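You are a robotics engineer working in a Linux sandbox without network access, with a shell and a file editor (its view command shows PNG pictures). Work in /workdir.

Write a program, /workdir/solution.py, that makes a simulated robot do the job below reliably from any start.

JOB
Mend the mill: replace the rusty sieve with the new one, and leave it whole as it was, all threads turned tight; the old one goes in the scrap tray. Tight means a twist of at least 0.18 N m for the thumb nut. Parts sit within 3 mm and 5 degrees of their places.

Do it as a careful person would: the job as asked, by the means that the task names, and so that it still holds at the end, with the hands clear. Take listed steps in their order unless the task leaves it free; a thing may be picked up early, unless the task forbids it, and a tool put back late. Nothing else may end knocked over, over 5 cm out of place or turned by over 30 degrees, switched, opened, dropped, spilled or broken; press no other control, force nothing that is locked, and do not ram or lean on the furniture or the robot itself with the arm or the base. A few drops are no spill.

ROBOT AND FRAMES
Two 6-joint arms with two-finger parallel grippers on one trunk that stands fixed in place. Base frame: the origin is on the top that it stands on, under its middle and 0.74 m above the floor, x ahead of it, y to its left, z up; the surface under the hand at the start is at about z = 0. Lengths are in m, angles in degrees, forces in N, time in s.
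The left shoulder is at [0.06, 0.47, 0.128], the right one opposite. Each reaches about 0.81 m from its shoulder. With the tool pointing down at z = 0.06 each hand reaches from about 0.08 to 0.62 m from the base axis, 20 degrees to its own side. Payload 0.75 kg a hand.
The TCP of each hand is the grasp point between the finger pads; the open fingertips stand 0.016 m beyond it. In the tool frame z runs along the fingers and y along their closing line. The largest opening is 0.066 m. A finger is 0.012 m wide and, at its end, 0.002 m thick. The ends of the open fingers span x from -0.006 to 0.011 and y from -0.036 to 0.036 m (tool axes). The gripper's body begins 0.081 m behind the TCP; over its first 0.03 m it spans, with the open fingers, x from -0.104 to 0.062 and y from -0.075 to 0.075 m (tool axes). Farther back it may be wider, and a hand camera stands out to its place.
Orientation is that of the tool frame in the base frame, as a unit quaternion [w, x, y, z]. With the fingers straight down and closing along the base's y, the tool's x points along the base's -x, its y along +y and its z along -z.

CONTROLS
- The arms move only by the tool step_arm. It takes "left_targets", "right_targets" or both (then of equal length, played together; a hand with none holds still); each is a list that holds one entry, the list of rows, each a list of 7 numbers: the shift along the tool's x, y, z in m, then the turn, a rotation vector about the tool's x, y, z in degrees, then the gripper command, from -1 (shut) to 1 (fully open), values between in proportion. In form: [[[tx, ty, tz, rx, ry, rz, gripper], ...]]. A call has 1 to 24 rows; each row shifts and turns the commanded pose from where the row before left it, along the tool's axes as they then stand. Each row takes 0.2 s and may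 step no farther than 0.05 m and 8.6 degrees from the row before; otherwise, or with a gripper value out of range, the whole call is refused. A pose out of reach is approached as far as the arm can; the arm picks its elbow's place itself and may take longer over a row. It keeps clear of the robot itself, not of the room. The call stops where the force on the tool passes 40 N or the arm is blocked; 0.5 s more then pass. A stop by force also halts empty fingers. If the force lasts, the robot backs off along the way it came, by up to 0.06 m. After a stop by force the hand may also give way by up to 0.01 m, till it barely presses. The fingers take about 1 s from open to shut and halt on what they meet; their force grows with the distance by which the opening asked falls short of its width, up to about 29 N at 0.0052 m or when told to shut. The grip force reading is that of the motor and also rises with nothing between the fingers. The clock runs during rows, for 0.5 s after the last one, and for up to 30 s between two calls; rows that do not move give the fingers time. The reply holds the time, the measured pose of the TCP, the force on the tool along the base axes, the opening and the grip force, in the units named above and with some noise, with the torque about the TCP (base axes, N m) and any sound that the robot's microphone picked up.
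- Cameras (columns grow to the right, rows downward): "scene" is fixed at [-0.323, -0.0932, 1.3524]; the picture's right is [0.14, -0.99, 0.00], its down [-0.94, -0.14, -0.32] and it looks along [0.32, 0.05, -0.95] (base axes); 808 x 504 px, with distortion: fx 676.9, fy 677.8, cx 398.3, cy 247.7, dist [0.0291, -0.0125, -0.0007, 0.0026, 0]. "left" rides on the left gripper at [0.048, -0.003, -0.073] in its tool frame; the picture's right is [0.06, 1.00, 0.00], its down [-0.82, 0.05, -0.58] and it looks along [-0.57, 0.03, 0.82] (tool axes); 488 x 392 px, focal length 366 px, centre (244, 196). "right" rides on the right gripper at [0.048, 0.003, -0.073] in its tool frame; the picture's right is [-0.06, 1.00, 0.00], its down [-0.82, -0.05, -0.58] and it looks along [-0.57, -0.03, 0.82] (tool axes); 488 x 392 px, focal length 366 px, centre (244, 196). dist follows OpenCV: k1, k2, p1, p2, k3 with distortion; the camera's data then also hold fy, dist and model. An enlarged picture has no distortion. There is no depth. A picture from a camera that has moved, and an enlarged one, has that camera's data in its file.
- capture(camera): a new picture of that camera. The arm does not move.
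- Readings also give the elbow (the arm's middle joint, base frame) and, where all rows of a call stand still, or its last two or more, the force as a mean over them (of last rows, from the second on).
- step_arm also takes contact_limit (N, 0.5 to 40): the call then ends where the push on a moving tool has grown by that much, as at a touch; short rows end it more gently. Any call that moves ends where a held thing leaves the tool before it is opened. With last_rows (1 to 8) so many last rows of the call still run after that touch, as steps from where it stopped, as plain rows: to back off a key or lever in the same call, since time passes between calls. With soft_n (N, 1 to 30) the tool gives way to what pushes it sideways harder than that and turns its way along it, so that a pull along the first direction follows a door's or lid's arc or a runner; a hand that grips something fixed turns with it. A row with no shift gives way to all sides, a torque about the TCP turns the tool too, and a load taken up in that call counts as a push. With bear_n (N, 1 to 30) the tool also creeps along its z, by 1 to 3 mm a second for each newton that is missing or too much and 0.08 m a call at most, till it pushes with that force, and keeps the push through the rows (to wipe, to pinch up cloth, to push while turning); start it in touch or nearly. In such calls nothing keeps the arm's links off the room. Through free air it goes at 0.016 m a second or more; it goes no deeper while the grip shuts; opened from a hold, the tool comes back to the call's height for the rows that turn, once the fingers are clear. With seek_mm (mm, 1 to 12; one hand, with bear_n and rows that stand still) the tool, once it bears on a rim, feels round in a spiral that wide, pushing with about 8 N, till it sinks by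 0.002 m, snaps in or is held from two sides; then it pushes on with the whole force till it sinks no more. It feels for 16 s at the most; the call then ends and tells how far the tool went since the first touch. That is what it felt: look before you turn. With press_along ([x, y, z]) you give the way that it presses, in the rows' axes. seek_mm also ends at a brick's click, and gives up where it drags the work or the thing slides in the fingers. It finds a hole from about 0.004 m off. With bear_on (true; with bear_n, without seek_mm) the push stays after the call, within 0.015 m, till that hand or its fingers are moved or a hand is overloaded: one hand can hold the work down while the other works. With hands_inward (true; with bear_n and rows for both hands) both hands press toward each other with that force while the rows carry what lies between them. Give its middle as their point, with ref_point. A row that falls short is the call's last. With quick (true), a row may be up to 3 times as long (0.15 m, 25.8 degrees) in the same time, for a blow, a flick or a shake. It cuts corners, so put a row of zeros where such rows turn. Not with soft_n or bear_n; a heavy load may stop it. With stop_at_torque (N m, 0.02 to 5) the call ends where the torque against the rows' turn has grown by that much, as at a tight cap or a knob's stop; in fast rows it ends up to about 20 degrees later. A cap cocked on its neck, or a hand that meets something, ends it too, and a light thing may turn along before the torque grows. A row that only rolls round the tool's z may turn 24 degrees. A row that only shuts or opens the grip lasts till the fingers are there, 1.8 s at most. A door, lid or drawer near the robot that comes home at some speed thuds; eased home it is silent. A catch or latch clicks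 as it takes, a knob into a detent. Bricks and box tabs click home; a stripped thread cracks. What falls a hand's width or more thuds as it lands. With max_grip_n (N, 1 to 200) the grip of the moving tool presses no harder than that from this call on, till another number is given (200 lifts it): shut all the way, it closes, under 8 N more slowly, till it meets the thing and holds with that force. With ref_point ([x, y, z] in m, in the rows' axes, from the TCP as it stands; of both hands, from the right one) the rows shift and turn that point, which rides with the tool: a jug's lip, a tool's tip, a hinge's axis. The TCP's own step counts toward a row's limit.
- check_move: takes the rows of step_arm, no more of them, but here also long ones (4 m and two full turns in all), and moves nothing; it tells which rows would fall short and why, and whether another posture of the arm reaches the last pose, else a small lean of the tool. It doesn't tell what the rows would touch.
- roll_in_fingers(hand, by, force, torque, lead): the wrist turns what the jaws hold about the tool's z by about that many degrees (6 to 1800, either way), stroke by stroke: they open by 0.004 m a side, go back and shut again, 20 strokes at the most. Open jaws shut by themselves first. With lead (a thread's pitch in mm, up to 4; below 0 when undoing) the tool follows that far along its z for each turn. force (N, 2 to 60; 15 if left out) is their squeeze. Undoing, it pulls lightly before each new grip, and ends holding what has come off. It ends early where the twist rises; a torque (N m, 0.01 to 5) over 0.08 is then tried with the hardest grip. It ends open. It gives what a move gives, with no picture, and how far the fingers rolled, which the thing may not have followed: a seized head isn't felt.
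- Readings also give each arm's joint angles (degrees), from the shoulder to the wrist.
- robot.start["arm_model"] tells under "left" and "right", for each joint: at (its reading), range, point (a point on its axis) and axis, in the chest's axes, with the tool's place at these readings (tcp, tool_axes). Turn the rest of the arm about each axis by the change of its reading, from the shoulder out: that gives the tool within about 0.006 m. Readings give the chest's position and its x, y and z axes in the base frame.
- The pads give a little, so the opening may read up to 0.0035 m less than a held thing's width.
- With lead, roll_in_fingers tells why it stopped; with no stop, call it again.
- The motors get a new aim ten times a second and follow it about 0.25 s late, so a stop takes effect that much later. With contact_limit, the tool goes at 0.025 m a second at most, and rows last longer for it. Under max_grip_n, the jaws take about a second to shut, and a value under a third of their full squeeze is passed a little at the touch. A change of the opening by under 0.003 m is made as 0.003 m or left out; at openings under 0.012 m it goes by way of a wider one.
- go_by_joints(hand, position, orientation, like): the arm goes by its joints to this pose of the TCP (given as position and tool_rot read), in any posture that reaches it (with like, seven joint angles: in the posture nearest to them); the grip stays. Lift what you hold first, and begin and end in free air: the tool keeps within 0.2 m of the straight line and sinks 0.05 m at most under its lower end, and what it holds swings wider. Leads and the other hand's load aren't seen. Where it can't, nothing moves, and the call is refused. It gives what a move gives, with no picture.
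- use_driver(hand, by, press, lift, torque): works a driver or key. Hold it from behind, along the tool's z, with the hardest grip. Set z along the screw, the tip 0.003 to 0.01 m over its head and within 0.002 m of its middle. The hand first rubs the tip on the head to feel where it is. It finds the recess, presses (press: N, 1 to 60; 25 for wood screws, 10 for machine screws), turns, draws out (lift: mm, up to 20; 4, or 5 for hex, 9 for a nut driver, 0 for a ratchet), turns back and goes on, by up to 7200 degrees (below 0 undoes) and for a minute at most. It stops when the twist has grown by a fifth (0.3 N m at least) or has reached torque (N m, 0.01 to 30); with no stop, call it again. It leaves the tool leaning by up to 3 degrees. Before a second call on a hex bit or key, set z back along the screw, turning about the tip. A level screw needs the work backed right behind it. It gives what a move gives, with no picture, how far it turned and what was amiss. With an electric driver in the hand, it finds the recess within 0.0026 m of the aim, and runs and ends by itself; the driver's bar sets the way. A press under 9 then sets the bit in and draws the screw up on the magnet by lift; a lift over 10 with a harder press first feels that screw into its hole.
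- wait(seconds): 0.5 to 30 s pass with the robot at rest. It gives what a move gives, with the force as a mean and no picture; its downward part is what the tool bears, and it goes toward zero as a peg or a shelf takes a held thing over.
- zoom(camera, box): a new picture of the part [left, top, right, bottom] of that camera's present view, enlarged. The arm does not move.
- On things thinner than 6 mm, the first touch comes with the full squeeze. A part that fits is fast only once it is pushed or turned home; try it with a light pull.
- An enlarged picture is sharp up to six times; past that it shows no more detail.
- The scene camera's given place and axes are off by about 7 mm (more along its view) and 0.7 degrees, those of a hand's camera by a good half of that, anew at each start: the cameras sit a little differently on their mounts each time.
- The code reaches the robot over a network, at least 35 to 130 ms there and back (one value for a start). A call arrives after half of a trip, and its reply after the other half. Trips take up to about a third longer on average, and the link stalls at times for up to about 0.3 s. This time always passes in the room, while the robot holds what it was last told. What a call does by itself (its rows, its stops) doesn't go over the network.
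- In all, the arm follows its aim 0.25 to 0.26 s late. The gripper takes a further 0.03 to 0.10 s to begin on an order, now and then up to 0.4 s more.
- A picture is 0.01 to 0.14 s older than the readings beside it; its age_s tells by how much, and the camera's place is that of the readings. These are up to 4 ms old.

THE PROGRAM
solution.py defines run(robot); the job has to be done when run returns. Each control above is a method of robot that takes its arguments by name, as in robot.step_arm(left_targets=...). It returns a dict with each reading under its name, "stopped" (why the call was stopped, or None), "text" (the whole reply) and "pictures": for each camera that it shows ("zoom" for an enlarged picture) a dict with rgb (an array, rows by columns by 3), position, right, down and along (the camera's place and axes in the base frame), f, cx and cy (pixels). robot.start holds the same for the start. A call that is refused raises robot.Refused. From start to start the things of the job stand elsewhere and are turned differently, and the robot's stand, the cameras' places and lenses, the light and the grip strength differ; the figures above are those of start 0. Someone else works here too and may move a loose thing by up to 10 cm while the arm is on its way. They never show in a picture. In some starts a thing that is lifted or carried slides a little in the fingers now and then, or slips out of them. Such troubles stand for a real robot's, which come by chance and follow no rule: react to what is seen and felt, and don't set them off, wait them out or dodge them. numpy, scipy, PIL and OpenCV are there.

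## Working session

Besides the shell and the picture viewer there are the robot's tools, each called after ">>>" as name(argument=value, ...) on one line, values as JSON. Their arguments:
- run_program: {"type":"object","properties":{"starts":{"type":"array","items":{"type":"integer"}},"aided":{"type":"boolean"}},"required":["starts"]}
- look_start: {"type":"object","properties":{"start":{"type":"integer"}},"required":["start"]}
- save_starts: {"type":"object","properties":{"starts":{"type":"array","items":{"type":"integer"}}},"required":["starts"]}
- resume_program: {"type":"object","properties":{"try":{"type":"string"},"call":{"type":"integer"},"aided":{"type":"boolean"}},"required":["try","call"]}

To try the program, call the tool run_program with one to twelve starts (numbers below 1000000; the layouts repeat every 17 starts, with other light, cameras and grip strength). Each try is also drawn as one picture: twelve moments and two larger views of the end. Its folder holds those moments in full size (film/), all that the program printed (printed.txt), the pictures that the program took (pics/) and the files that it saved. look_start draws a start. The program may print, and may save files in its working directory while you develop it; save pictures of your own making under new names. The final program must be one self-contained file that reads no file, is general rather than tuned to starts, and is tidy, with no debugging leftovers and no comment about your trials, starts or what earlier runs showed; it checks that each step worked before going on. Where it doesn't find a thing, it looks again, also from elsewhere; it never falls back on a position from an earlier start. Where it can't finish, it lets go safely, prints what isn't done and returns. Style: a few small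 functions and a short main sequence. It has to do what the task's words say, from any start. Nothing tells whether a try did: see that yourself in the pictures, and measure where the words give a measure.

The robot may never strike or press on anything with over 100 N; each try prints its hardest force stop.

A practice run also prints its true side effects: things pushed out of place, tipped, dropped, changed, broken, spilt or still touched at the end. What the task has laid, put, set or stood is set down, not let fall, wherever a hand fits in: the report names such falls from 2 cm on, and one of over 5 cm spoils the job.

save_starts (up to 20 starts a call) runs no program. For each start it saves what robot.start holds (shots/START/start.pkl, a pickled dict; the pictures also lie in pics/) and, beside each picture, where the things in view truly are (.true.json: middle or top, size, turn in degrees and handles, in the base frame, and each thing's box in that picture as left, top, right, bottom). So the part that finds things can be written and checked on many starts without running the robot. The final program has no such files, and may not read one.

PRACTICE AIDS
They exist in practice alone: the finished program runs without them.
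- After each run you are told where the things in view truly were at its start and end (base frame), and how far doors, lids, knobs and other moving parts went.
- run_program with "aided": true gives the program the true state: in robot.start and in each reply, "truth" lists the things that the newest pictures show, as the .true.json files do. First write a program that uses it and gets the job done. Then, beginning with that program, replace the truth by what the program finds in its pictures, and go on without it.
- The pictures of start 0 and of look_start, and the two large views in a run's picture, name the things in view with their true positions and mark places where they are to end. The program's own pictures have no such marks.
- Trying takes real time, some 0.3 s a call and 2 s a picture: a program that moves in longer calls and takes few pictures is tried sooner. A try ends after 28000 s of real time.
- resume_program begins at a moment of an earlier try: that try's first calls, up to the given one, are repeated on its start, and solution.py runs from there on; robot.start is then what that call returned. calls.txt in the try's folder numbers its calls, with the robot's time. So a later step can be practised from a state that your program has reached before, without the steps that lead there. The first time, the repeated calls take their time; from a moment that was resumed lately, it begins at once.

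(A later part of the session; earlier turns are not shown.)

>>> run_program(starts=[204,205,206,207,208,209,210,211,212,213,214,215], aided=false)

```text
start 204: the program ran to its end; ended at 919 s after 803 calls; force stops 0; side effects: none; picture: runs/060_start204/film.png
truly, at the start (base frame, m): food mill bowl middle [0.192, 0.122, 0.046], turned -80.0 degrees; new sieve middle [0.018, -0.193, 0.012], turned -113.0 degrees; paddle crank middle [0.198, 0.06, 0.088], turned -100.0 degrees; thumb nut middle [0.202, 0.073, 0.091], turned -80.0 degrees; rusty sieve middle [0.202, 0.073, 0.048], turned -80.0 degrees; scrap top [0.203, -0.269, 0.004], turned -87.0 degrees; food mill leaflet middle [0.493, 0.034, 0.133], turned -88.0 degrees; scrap tray middle [0.203, -0.269, 0.011], turned -87.0 degrees
truly, at the end (base frame, m): food mill bowl middle [0.196, 0.119, 0.046], turned -80.0 degrees; new sieve middle [0.206, 0.072, 0.048], turned -84.0 degrees; paddle crank middle [0.202, 0.057, 0.088], turned -101.0 degrees; brass collar middle [0.207, 0.071, 0.076], turned -93.0 degrees; thumb nut middle [0.206, 0.071, 0.091], turned 6.0 degrees; rusty sieve middle [0.2, -0.267, 0.016], turned -101.0 degrees; scrap top [0.203, -0.269, 0.004], turned -87.0 degrees; canning jar middle [0.51, 0.58, 0.059], turned -101.0 degrees; scrap tray middle [0.203, -0.269, 0.011], turned -87.0 degrees; canning jar middle [0.54, 0.47, 0.059], turned -76.0 degrees
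The mill is mended.

start 205: the program ran to its end; ended at 957 s after 861 calls; force stops 0; side effects: none; picture: runs/060_start205/film.png
truly, at the start (base frame, m): food mill bowl middle [0.2, -0.124, 0.046], turned 99.0 degrees; new sieve middle [0.277, 0.17, 0.012], turned 75.0 degrees; paddle crank middle [0.197, -0.062, 0.088], turned 79.0 degrees; thumb nut middle [0.192, -0.076, 0.091], turned 99.0 degrees; rusty sieve middle [0.192, -0.076, 0.048], turned 99.0 degrees; scrap top [0.043, 0.176, 0.004], turned 86.0 degrees; scrap tray middle [0.043, 0.176, 0.011], turned 86.0 degrees
truly, at the end (base frame, m): food mill bowl middle [0.199, -0.114, 0.046], turned 97.0 degrees; new sieve middle [0.193, -0.066, 0.048], turned 48.0 degrees; paddle crank middle [0.198, -0.052, 0.088], turned 75.0 degrees; brass collar middle [0.193, -0.066, 0.076], turned 90.0 degrees; thumb nut middle [0.192, -0.066, 0.091], turned 59.0 degrees; rusty sieve middle [0.039, 0.175, 0.016], turned 118.0 degrees; scrap top [0.043, 0.176, 0.004], turned 86.0 degrees; scrap tray middle [0.043, 0.176, 0.011], turned 86.0 degrees
Mishap: the crank has shifted in the fingers.
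The mill is mended.

start 206: the program ran to its end; ended at 1009 s after 908 calls; force stops 0; side effects: none; picture: runs/060_start206/film.png
truly, at the start (base frame, m): food mill bowl middle [0.207, 0.104, 0.046], turned -104.0 degrees; new sieve middle [0.045, -0.201, 0.012], turned -122.0 degrees; paddle crank middle [0.186, 0.045, 0.088], turned -124.0 degrees; thumb nut middle [0.195, 0.056, 0.091], turned -104.0 degrees; rusty sieve middle [0.195, 0.056, 0.048], turned -104.0 degrees; scrap top [0.242, -0.245, 0.004], turned -73.0 degrees; food mill leaflet middle [0.464, 0.045, 0.133], turned -93.0 degrees; scrap tray middle [0.242, -0.245, 0.011], turned -73.0 degrees; canning jar middle [0.54, 0.47, 0.059], turned -76.0 degrees
truly, at the end (base frame, m): food mill bowl middle [0.205, 0.089, 0.046], turned -104.0 degrees; new sieve middle [0.195, 0.041, 0.048], turned -117.0 degrees; paddle crank middle [0.185, 0.031, 0.088], turned -123.0 degrees; brass collar middle [0.195, 0.041, 0.076], turned -97.0 degrees; thumb nut middle [0.195, 0.041, 0.091], turned -14.0 degrees; rusty sieve middle [0.244, -0.247, 0.016], turned -125.0 degrees; scrap top [0.243, -0.245, 0.004], turned -73.0 degrees; canning jar middle [0.51, 0.58, 0.059], turned -101.0 degrees; canning jar middle [0.54, 0.47, 0.059], turned -76.0 degrees; scrap tray middle [0.243, -0.245, 0.011], turned -73.0 degrees
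The mill is mended.

start 207: the program ran to its end; ended at 996 s after 856 calls; force stops 0; side effects: none; picture: runs/060_start207/film.png
truly, at the start (base frame, m): food mill bowl middle [0.192, 0.084, 0.046], turned -93.0 degrees; new sieve middle [0.009, -0.202, 0.012], turned -96.0 degrees; paddle crank middle [0.184, 0.023, 0.088], turned -113.0 degrees; thumb nut middle [0.191, 0.035, 0.091], turned -93.0 degrees; rusty sieve middle [0.191, 0.035, 0.048], turned -93.0 degrees; scrap top [0.209, -0.186, 0.004], turned -79.0 degrees; food mill leaflet middle [0.469, 0.018, 0.133], turned -100.0 degrees; scrap tray middle [0.209, -0.186, 0.011], turned -79.0 degrees
truly, at the end (base frame, m): food mill bowl middle [0.192, 0.063, 0.046], turned -91.0 degrees; new sieve middle [0.192, 0.014, 0.048], turned -84.0 degrees; paddle crank middle [0.185, 0.001, 0.088], turned -113.0 degrees; brass collar middle [0.191, 0.014, 0.076], turned -98.0 degrees; thumb nut middle [0.192, 0.014, 0.091], turned 7.0 degrees; rusty sieve middle [0.212, -0.186, 0.016], turned -100.0 degrees; scrap top [0.21, -0.186, 0.004], turned -79.0 degrees; canning jar middle [0.51, 0.58, 0.059], turned -101.0 degrees; canning jar middle [0.54, 0.47, 0.059], turned -76.0 degrees; scrap tray middle [0.21, -0.186, 0.011], turned -79.0 degrees
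The mill is mended.

start 208: the program ran to its end; ended at 988 s after 853 calls; force stops 0; side effects: none; picture: runs/060_start208/film.png
truly, at the start (base frame, m): food mill bowl middle [0.21, 0.118, 0.046], turned -88.0 degrees; new sieve middle [0.021, -0.238, 0.012], turned -76.0 degrees; paddle crank middle [0.207, 0.056, 0.088], turned -108.0 degrees; thumb nut middle [0.213, 0.069, 0.091], turned -88.0 degrees; rusty sieve middle [0.213, 0.069, 0.048], turned -88.0 degrees; scrap top [0.234, -0.237, 0.004], turned -54.0 degrees; food mill leaflet middle [0.494, -0.037, 0.133], turned -91.0 degrees; scrap tray middle [0.234, -0.237, 0.011], turned -54.0 degrees
truly, at the end (base frame, m): food mill bowl middle [0.213, 0.108, 0.046], turned -86.0 degrees; new sieve middle [0.217, 0.059, 0.048], turned -84.0 degrees; paddle crank middle [0.211, 0.047, 0.088], turned -108.0 degrees; brass collar middle [0.217, 0.059, 0.076], turned -95.0 degrees; thumb nut middle [0.217, 0.059, 0.091], turned 153.0 degrees; rusty sieve middle [0.236, -0.236, 0.016], turned -103.0 degrees; scrap top [0.234, -0.237, 0.004], turned -54.0 degrees; scrap tray middle [0.234, -0.237, 0.011], turned -54.0 degrees
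The mill is mended.

start 209: the program ran to its end; ended at 932 s after 851 calls; force stops 0; side effects: none; picture: runs/060_start209/film.png
truly, at the start (base frame, m): food mill bowl middle [0.19, 0.113, 0.046], turned -100.0 degrees; new sieve middle [0.034, -0.176, 0.012], turned -125.0 degrees; paddle crank middle [0.174, 0.053, 0.088], turned -120.0 degrees; thumb nut middle [0.182, 0.064, 0.091], turned -100.0 degrees; rusty sieve middle [0.182, 0.064, 0.048], turned -100.0 degrees; scrap top [0.241, -0.196, 0.004], turned -63.0 degrees; food mill leaflet middle [0.473, -0.013, 0.133], turned -89.0 degrees; scrap tray middle [0.241, -0.196, 0.011], turned -63.0 degrees; canning jar middle [0.54, 0.47, 0.059], turned -76.0 degrees
truly, at the end (base frame, m): food mill bowl middle [0.192, 0.107, 0.046], turned -101.0 degrees; new sieve middle [0.183, 0.059, 0.048], turned -98.0 degrees; paddle crank middle [0.175, 0.047, 0.088], turned -121.0 degrees; brass collar middle [0.183, 0.058, 0.076], turned -97.0 degrees; thumb nut middle [0.184, 0.058, 0.091], turned 95.0 degrees; rusty sieve middle [0.241, -0.195, 0.016], turned -120.0 degrees; scrap top [0.241, -0.196, 0.004], turned -63.0 degrees; canning jar middle [0.54, 0.47, 0.059], turned -76.0 degrees; scrap tray middle [0.241, -0.196, 0.011], turned -63.0 degrees
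The mill is mended.

start 210: the program ran to its end; ended at 960 s after 867 calls; force stops 0; side effects: none; picture: runs/060_start210/film.png
truly, at the start (base frame, m): food mill bowl middle [0.201, 0.096, 0.046], turned -111.0 degrees; new sieve middle [0.026, -0.171, 0.012], turned -88.0 degrees; paddle crank middle [0.174, 0.04, 0.088], turned -131.0 degrees; thumb nut middle [0.185, 0.049, 0.091], turned -111.0 degrees; rusty sieve middle [0.185, 0.049, 0.048], turned -111.0 degrees; scrap top [0.213, -0.194, 0.004], turned -97.0 degrees; food mill leaflet middle [0.478, 0.065, 0.133], turned -85.0 degrees; scrap tray middle [0.213, -0.194, 0.011], turned -97.0 degrees
truly, at the end (base frame, m): food mill bowl middle [0.198, 0.07, 0.046], turned -109.0 degrees; new sieve middle [0.184, 0.023, 0.048], turned -61.0 degrees; paddle crank middle [0.173, 0.013, 0.088], turned -129.0 degrees; brass collar middle [0.183, 0.023, 0.076], turned -101.0 degrees; thumb nut middle [0.184, 0.023, 0.091], turned -44.0 degrees; rusty sieve middle [0.214, -0.194, 0.016], turned -120.0 degrees; scrap top [0.213, -0.194, 0.004], turned -97.0 degrees; canning jar middle [0.51, 0.58, 0.059], turned -101.0 degrees; canning jar middle [0.54, 0.47, 0.059], turned -76.0 degrees; scrap tray middle [0.213, -0.194, 0.011], turned -97.0 degrees
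The mill is mended.

start 211: the program ran to its end; ended at 934 s after 877 calls; force stops 0; side effects: none; picture: runs/060_start211/film.png
truly, at the start (base frame, m): food mill bowl middle [0.19, 0.076, 0.046], turned -101.0 degrees; new sieve middle [0.02, -0.232, 0.012], turned -75.0 degrees; paddle crank middle [0.174, 0.016, 0.088], turned -121.0 degrees; thumb nut middle [0.182, 0.027, 0.091], turned -101.0 degrees; rusty sieve middle [0.182, 0.027, 0.048], turned -101.0 degrees; scrap top [0.207, -0.268, 0.004], turned -94.0 degrees; food mill leaflet middle [0.471, 0.029, 0.133], turned -83.0 degrees; scrap tray middle [0.207, -0.268, 0.011], turned -94.0 degrees
truly, at the end (base frame, m): food mill bowl middle [0.19, 0.073, 0.046], turned -100.0 degrees; new sieve middle [0.182, 0.024, 0.048], turned -84.0 degrees; paddle crank middle [0.174, 0.012, 0.088], turned -119.0 degrees; brass collar middle [0.183, 0.024, 0.076], turned -98.0 degrees; thumb nut middle [0.182, 0.024, 0.091], turned 64.0 degrees; rusty sieve middle [0.208, -0.268, 0.016], turned -116.0 degrees; scrap top [0.207, -0.268, 0.004], turned -94.0 degrees; scrap tray middle [0.207, -0.268, 0.011], turned -94.0 degrees; canning jar middle [0.51, 0.58, 0.059], turned -101.0 degrees; canning jar middle [0.54, 0.47, 0.059], turned -76.0 degrees
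The mill is mended.

start 212: the program ran to its end; ended at 960 s after 784 calls; force stops 0; side effects: none; picture: runs/060_start212/film.png
truly, at the start (base frame, m): food mill bowl middle [0.189, 0.027, 0.046], turned -94.0 degrees; new sieve middle [0.028, -0.201, 0.012], turned -95.0 degrees; paddle crank middle [0.179, -0.034, 0.088], turned -114.0 degrees; thumb nut middle [0.186, -0.022, 0.091], turned -94.0 degrees; rusty sieve middle [0.186, -0.022, 0.048], turned -94.0 degrees; scrap top [0.217, -0.237, 0.004], turned -81.0 degrees; canning jar middle [0.54, 0.47, 0.059], turned -76.0 degrees; canning jar middle [0.51, 0.58, 0.059], turned -101.0 degrees; scrap tray middle [0.217, -0.237, 0.011], turned -81.0 degrees; food mill leaflet middle [0.494, -0.067, 0.133], turned -95.0 degrees
truly, at the end (base frame, m): food mill bowl middle [0.193, 0.03, 0.046], turned -90.0 degrees; new sieve middle [0.195, -0.02, 0.048], turned -83.0 degrees; paddle crank middle [0.187, -0.033, 0.088], turned -110.0 degrees; thumb nut middle [0.194, -0.02, 0.091], turned -93.0 degrees; rusty sieve middle [0.215, -0.236, 0.016], turned -104.0 degrees; scrap top [0.217, -0.237, 0.004], turned -81.0 degrees; canning jar middle [0.51, 0.58, 0.059], turned -101.0 degrees; canning jar middle [0.54, 0.47, 0.059], turned -76.0 degrees; scrap tray middle [0.217, -0.237, 0.011], turned -81.0 degrees
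Mishap: the crank slipped from the fingers.
The mill is mended.

start 213: the program ran to its end; ended at 1789 s after 1456 calls; force stops 0; side effects: none; picture: runs/060_start213/film.png
truly, at the start (base frame, m): food mill bowl middle [0.18, 0.14, 0.046], turned -83.0 degrees; new sieve middle [0.012, -0.18, 0.012], turned -96.0 degrees; paddle crank middle [0.182, 0.078, 0.088], turned -103.0 degrees; thumb nut middle [0.187, 0.091, 0.091], turned -83.0 degrees; rusty sieve middle [0.187, 0.091, 0.048], turned -83.0 degrees; scrap top [0.219, -0.243, 0.004], turned -113.0 degrees; food mill leaflet middle [0.468, 0.115, 0.133], turned -93.0 degrees; scrap tray middle [0.219, -0.243, 0.011], turned -113.0 degrees; canning jar middle [0.54, 0.47, 0.059], turned -76.0 degrees
truly, at the end (base frame, m): food mill bowl middle [0.181, 0.14, 0.046], turned -82.0 degrees; new sieve middle [0.19, 0.092, 0.048], turned -55.0 degrees; paddle crank middle [0.226, 0.288, 0.048], turned -57.0 degrees; thumb nut middle [0.296, 0.514, 0.01], turned -59.0 degrees; rusty sieve middle [0.219, -0.24, 0.016], turned -103.0 degrees; scrap top [0.219, -0.243, 0.004], turned -113.0 degrees; canning jar middle [0.51, 0.58, 0.059], turned -101.0 degrees; canning jar middle [0.54, 0.47, 0.059], turned -76.0 degrees; scrap tray middle [0.219, -0.243, 0.011], turned -113.0 degrees; food mill leaflet middle [0.468, 0.115, 0.133], turned -93.0 degrees
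Mishap: the brass collar is not where it was.
Mishap: the brass collar slipped from the fingers.
Mishap: the brass collar was not found.
Mishap: the brass collar was not found.
Mishap: the brass collar was not found.
Mishap: the brass collar was not found.
Mishap: the brass collar was not found.
Mishap: the brass collar was not found.
Mishap: the brass collar was not found.
Mishap: the brass collar was not found.
Mishap: the brass collar was not found.
Mishap: the brass collar was not found.
Mishap: the brass collar was not found.
Not done: put the mill together with the new sieve and tighten the nut.

start 214: the program ran to its end; ended at 928 s after 794 calls; force stops 0; side effects: none; picture: runs/060_start214/film.png
truly, at the start (base frame, m): food mill bowl middle [0.163, 0.092, 0.046], turned -92.0 degrees; new sieve middle [0.005, -0.152, 0.012], turned -91.0 degrees; paddle crank middle [0.156, 0.03, 0.088], turned -112.0 degrees; thumb nut middle [0.163, 0.042, 0.091], turned -92.0 degrees; rusty sieve middle [0.163, 0.042, 0.048], turned -92.0 degrees; scrap top [0.21, -0.209, 0.004], turned -83.0 degrees; food mill leaflet middle [0.448, -0.066, 0.133], turned -97.0 degrees; scrap tray middle [0.21, -0.209, 0.011], turned -83.0 degrees
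truly, at the end (base frame, m): food mill bowl middle [0.169, 0.086, 0.046], turned -93.0 degrees; new sieve middle [0.167, 0.037, 0.048], turned -36.0 degrees; paddle crank middle [0.159, 0.024, 0.088], turned -114.0 degrees; brass collar middle [0.167, 0.036, 0.076], turned -103.0 degrees; thumb nut middle [0.167, 0.037, 0.091], turned 47.0 degrees; rusty sieve middle [0.211, -0.208, 0.016], turned -110.0 degrees; scrap top [0.21, -0.209, 0.004], turned -83.0 degrees; canning jar middle [0.54, 0.47, 0.059], turned -76.0 degrees; scrap tray middle [0.21, -0.209, 0.011], turned -83.0 degrees
The mill is mended.

start 215: the program ran to its end; ended at 877 s after 802 calls; force stops 0; side effects: none; picture: runs/060_start215/film.png
truly, at the start (base frame, m): food mill bowl middle [0.17, 0.072, 0.046], turned -91.0 degrees; new sieve middle [0.073, -0.208, 0.012], turned -76.0 degrees; paddle crank middle [0.164, 0.01, 0.088], turned -111.0 degrees; thumb nut middle [0.171, 0.022, 0.091], turned -91.0 degrees; rusty sieve middle [0.171, 0.022, 0.048], turned -91.0 degrees; scrap top [0.241, -0.252, 0.004], turned -87.0 degrees; food mill leaflet middle [0.454, 0.032, 0.133], turned -85.0 degrees; scrap tray middle [0.241, -0.252, 0.011], turned -87.0 degrees
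truly, at the end (base frame, m): food mill bowl middle [0.175, 0.073, 0.046], turned -87.0 degrees; new sieve middle [0.178, 0.023, 0.048], turned -82.0 degrees; paddle crank middle [0.172, 0.01, 0.088], turned -109.0 degrees; brass collar middle [0.178, 0.023, 0.076], turned -95.0 degrees; thumb nut middle [0.178, 0.024, 0.091], turned 36.0 degrees; rusty sieve middle [0.238, -0.248, 0.016], turned -109.0 degrees; scrap top [0.241, -0.252, 0.004], turned -87.0 degrees; canning jar middle [0.51, 0.58, 0.059], turned -101.0 degrees; scrap tray middle [0.241, -0.252, 0.011], turned -87.0 degrees; canning jar middle [0.54, 0.47, 0.059], turned -76.0 degrees
The mill is mended.
```

```bash
cd /workdir; cp solution.py dev/solution_060.py; cp -r src dev/src_060; ls runs/060_start213/pics | grep png | tr '\n' ' '; head -3 runs/060_start213/calls.txt; cat dev/pics.py; cat dev/track.py; ls runs/060_start212/pics | grep png | tail -3
```

```text
000_left.png 000_right.png 000_scene.png 004_left.png 005_right.png 006_zoom.png 007_zoom.png 010_right.png 012_right.png 014_right.png 016_right.png 020_right.png 022_right.png 026_right.png 030_left.png 032_left.png 034_left.png 036_left.png 040_left.png 042_left.png 044_left.png 047_left.png 051_left.png 053_zoom.png 054_zoom.png 057_right.png 060_right.png 064_zoom.png 065_zoom.png 066_zoom.png 068_right.png 071_right.png 073_right.png 075_right.png 077_right.png 080_right.png 082_right.png 086_left.png 088_left.png 090_left.png 092_left.png 095_left.png 097_left.png 099_left.png 1001_left.png 1003_left.png 1005_left.png 1007_left.png 1009_left.png 1011_zoom.png 1012_zoom.png 1014_right.png 1016_right.png 1018_right.png 1020_right.png 1022_right.png 1024_right.png 1026_right.png 1029_left.png 102_left.png 1031_left.png 1033_left.png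 1035_left.png 1037_left.png 1039_left.png 1041_left.png 1044_left.png 1045_left.png 1048_left.png 1050_left.png 1052_left.png 1054_left.png 1056_left.png 1059_left.png 1061_left.png 1063_left.png 1065_left.png 1067_zoom.png 1068_zoom.png 106_left.png 1070_left.png 1072_left.png 1074_left.png 1076_left.png 1078_left.png 1080_zoom.png 1081_zoom.png 1083_right.png 1085_right.png 1087_right.png 1089_right.png 1091_right.png 1093_right.png 1095_right.png 1099_left.png 1101_left.png 1103_left.png 1105_left.png 1107_left.png 1109_left.png 1111_left.png 1114_left.png 1115_left.png 1117_left.png 1119_left.png 1121_left.png 1123_left.png 1125_left.png 1128_left.png 1130_left.png 1132_left.png 1134_left.png 1136_zoom.png 1137_zoom.png 1139_left.png 1141_left.png 1143_left.png 1145_left.png 1147_left.png 1150_zoom.png 1151_zoom.png 1153_right.png 1155_right.png 1157_right.png 1159_right.png 1161_right.png 1163_right.png 1165_right.png 1168_left.png 1170_left.png 1172_left.png 1174_left.png 1176_left.png 1178_left.png 1180_left.png 1183_left.png 1184_left.png 1186_left.png 1188_left.png 1190_left.png 1192_left.png 1194_left.png 1197_left.png 1199_left.png 1201_left.png 1203_left.png 1206_zoom.png 1207_zoom.png 1208_zoom.png 1209_zoom.png 1211_right.png 1213_right.png 1215_right.png 1217_right.png 1219_right.png 1221_right.png 1223_right.png 1226_left.png 1228_left.png 1230_left.png 1232_left.png 1234_left.png 1236_left.png 1238_left.png 123_left.png 1240_left.png 1242_left.png 1244_left.png 1246_left.png 1248_left.png 1251_left.png 1252_left.png 1254_left.png 1256_left.png 1258_left.png 1260_left.png 1262_left.png 1266_left.png 1268_left.png 1270_left.png 1272_left.png 1274_zoom.png 1275_zoom.png 1277_left.png 1279_left.png 1281_left.png 1283_left.png 1285_left.png 1287_zoom.png 1288_zoom.png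 1290_right.png 1292_right.png 1294_right.png 1296_right.png 1298_right.png 1300_right.png 1302_right.png 1305_left.png 1307_left.png 1309_left.png 1311_left.png 1313_left.png 1315_left.png 1317_left.png 1320_left.png 1321_left.png 1323_left.png 1325_left.png 1328_left.png 1330_left.png 1332_left.png 1335_left.png 1337_left.png 1339_left.png 1341_left.png 1343_zoom.png 1344_zoom.png 1346_left.png 1348_left.png 1350_left.png 1352_left.png 1354_left.png 1356_zoom.png 1357_zoom.png 1359_right.png 1361_right.png 1363_right.png 1365_right.png 1367_right.png 1369_right.png 1371_right.png 1374_left.png 1376_left.png 1378_left.png 1380_left.png 1382_left.png 1384_left.png 1386_left.png 1390_left.png 1391_left.png 1393_left.png 1395_left.png 1397_left.png 1399_left.png 1401_left.png 1404_left.png 1406_left.png 1408_left.png 140_left.png 1410_left.png 1412_zoom.png 1413_zoom.png 1415_left.png 1417_left.png 1419_left.png 1421_left.png 1423_left.png 1425_zoom.png 1426_zoom.png 1428_right.png 1430_right.png 1432_right.png 1434_right.png 1436_right.png 1438_right.png 1440_right.png 1443_left.png 1445_left.png 1447_left.png 1449_left.png 1451_left.png 1453_left.png 1455_left.png 1459_left.png 1460_left.png 1462_left.png 1464_left.png 1466_left.png 1468_left.png 1470_left.png 1473_left.png 1475_left.png 1477_left.png 1479_left.png 1481_zoom.png 1483_left.png 1485_left.png 1487_left.png 1489_left.png 1491_left.png 1493_zoom.png 1494_zoom.png 1495_zoom.png 1497_right.png 1499_right.png 1501_right.png 1503_right.png 1505_right.png 1507_right.png 1509_right.png 1512_left.png 1514_left.png 1516_left.png 1518_left.png 1520_left.png 1522_left.png 1524_left.png 158_left.png 166_left.png 174_left.png 191_left.png 207_left.png 215_left.png 223_left.png 230_left.png 247_left.png 254_left.png 262_left.png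 277_left.png 284_left.png 288_left.png 298_left.png 318_left.png 322_left.png 326_left.png 338_left.png 357_left.png 361_left.png 363_left.png 368_left.png 382_left.png 401_left.png 406_right.png 408_right.png 412_right.png 429_right.png 452_right.png 455_right.png 458_right.png 460_right.png 463_right.png 467_right.png 471_right.png 476_right.png 488_right.png 489_right.png 528_right.png 532_zoom.png 535_left.png 537_left.png 540_left.png 543_left.png 548_left.png 560_left.png 561_left.png 584_left.png 588_left.png 590_left.png 592_left.png 595_left.png 600_left.png 611_left.png 612_left.png 614_left.png 616_left.png 617_left.png 640_left.png 641_left.png 643_left.png 645_left.png 647_left.png 649_left.png 651_left.png 654_left.png 656_left.png 658_left.png 660_left.png 662_zoom.png 663_zoom.png 664_zoom.png 665_zoom.png 669_right.png 671_right.png 673_right.png 675_right.png 677_right.png 679_right.png 681_right.png 684_left.png 686_left.png 688_left.png 690_left.png 692_left.png 694_left.png 697_left.png 699_left.png 701_left.png 703_left.png 705_left.png 708_left.png 710_left.png 712_left.png 716_left.png 731_left.png 750_left.png 754_left.png 755_left.png 757_left.png 759_left.png 761_left.png 763_left.png 765_left.png 769_left.png 771_left.png 773_left.png 775_left.png 777_zoom.png 778_zoom.png 780_left.png 782_left.png 784_left.png 786_left.png 788_left.png 790_zoom.png 791_zoom.png 793_left.png 795_left.png 797_left.png 800_left.png 802_left.png 805_right.png 807_right.png 809_right.png 811_right.png 813_right.png 815_right.png 817_right.png 820_left.png 822_left.png 824_left.png 826_left.png 828_left.png 830_left.png 832_left.png 836_left.png 837_left.png 839_left.png 841_left.png 843_left.png 845_left.png 847_left.png 850_left.png 852_left.png 854_left.png 856_left.png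 858_zoom.png 859_zoom.png 861_left.png 863_left.png 865_left.png 867_left.png 869_left.png 872_zoom.png 873_zoom.png 875_right.png 877_right.png 879_right.png 881_right.png 883_right.png 885_right.png 887_right.png 890_left.png 892_left.png 894_left.png 896_left.png 898_left.png 900_left.png 902_left.png 905_left.png 906_left.png 908_left.png 910_left.png 912_left.png 915_left.png 917_left.png 920_left.png 922_left.png 924_left.png 926_left.png 928_zoom.png 929_zoom.png 931_left.png 933_left.png 935_left.png 937_left.png 939_left.png 941_zoom.png 942_zoom.png 944_right.png 946_right.png 948_right.png 950_right.png 952_right.png 954_right.png 957_right.png 960_left.png 962_left.png 964_left.png 966_left.png 968_left.png 970_left.png 972_left.png 975_left.png 976_left.png 978_left.png 980_left.png 982_left.png 984_left.png 986_left.png 989_left.png 991_left.png 993_left.png 995_left.png 997_zoom.png 998_zoom.png 1 2.8 s step_arm
2 5.9 s step_arm
3 6.0 s capture
import glob,cv2,numpy as np,sys
run,lo,hi,cols,w=sys.argv[1],*map(int,sys.argv[2:6]); n=lambda f:int(f.split('/')[-1].split('_')[0])
fs=[f for f in sorted(glob.glob(f'runs/{run}/pics/*.png'),key=n) if lo<=n(f)<=hi]; ims=[]
for f in fs:
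    im=cv2.resize(cv2.imread(f),(w,int(w*.8)),interpolation=cv2.INTER_AREA); cv2.putText(im,f.split('/')[-1][:-4],(2,14),0,.5,(0,255,0)); ims.append(im)
while len(ims)%cols: ims.append(0*ims[0])
cv2.imwrite('dev/m.png',np.vstack([np.hstack(ims[i:i+cols]) for i in range(0,len(ims),cols)])); print(len(fs))
exec(open('/workdir/dev/off.py').read())
import sys
L=log(sys.argv[1]); old={}
for i,e in enumerate(L):
    for t in e['truth'] or []:
        if t['name'] in sys.argv[2:]:
            v=(t['centre'],t['yaw'],t['tilt'])
            if t['name'] not in old or np.abs(np.subtract(v[0],old[t['name']][0])).max()>0.003: print(i,e['n'],t['name'],v); old[t['name']]=v
804_right.png
812_right.png
834_right.png
```

View /workdir/runs/060_start213/film.png

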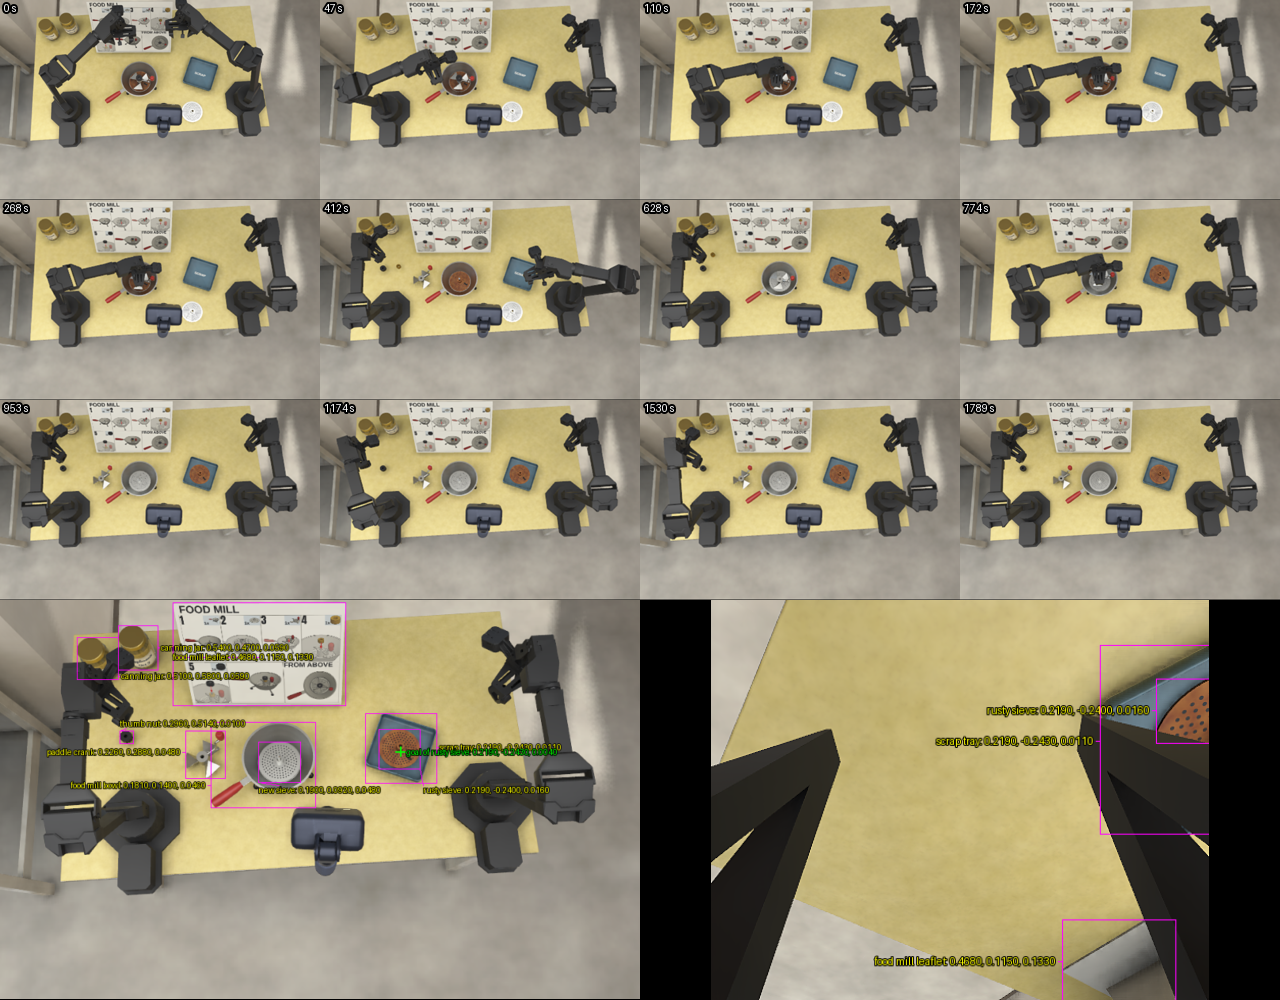

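```bash
cd /workdir && python3 dev/pics.py 060_start213 588 665 5 380
```

```text
25
```

View /workdir/dev/m.png

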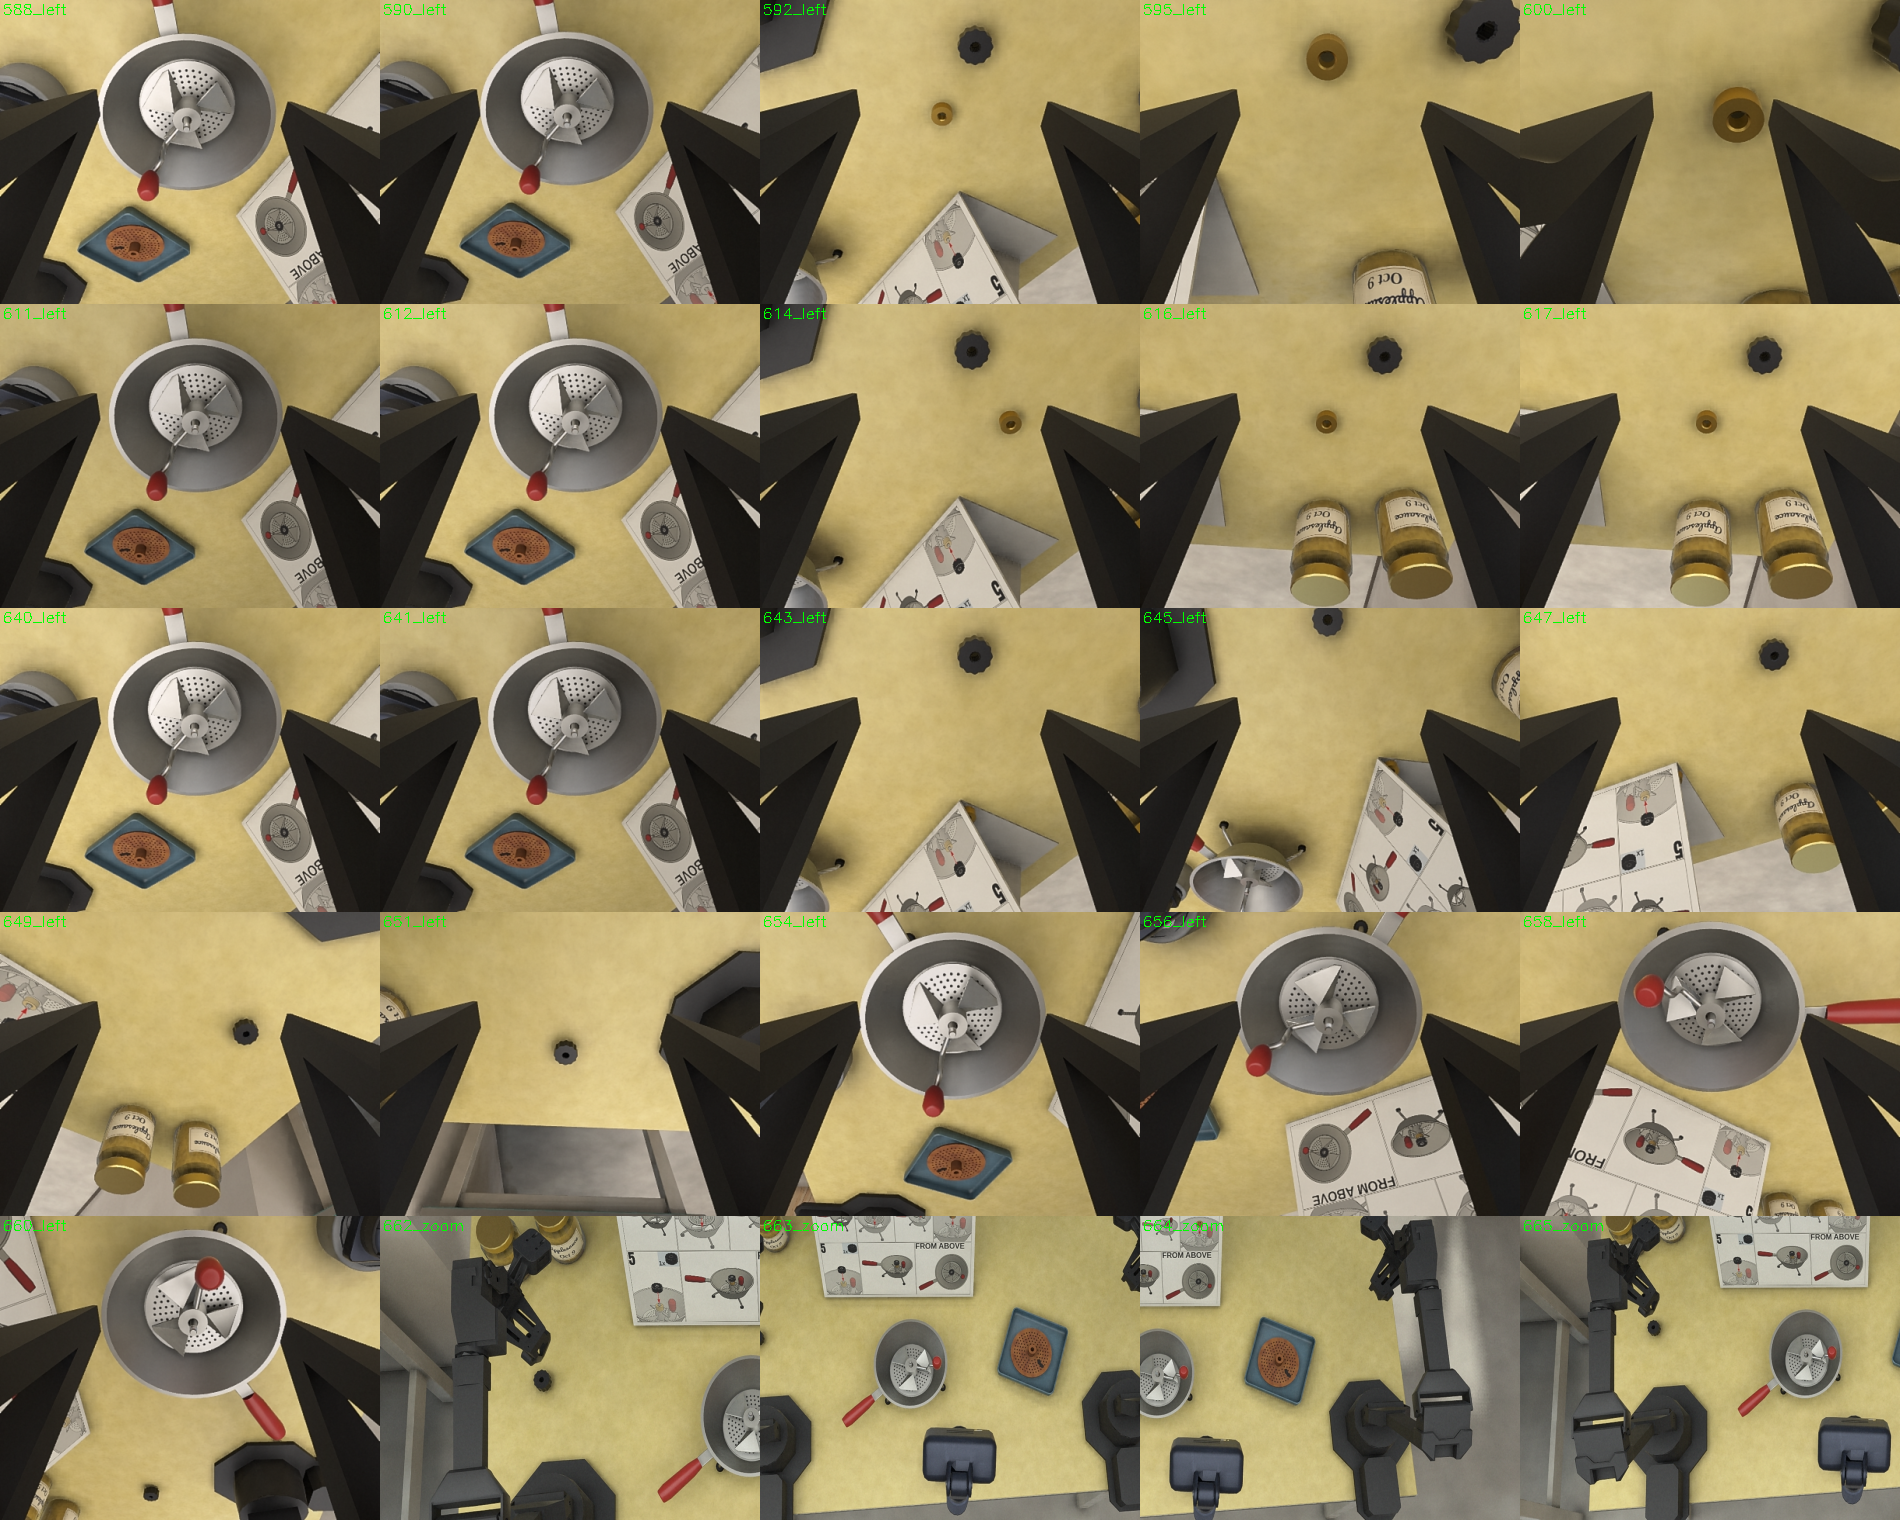

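```bash
cd /workdir && python3 dev/pics.py 060_start212 600 840 7 270
```

```text
27
```

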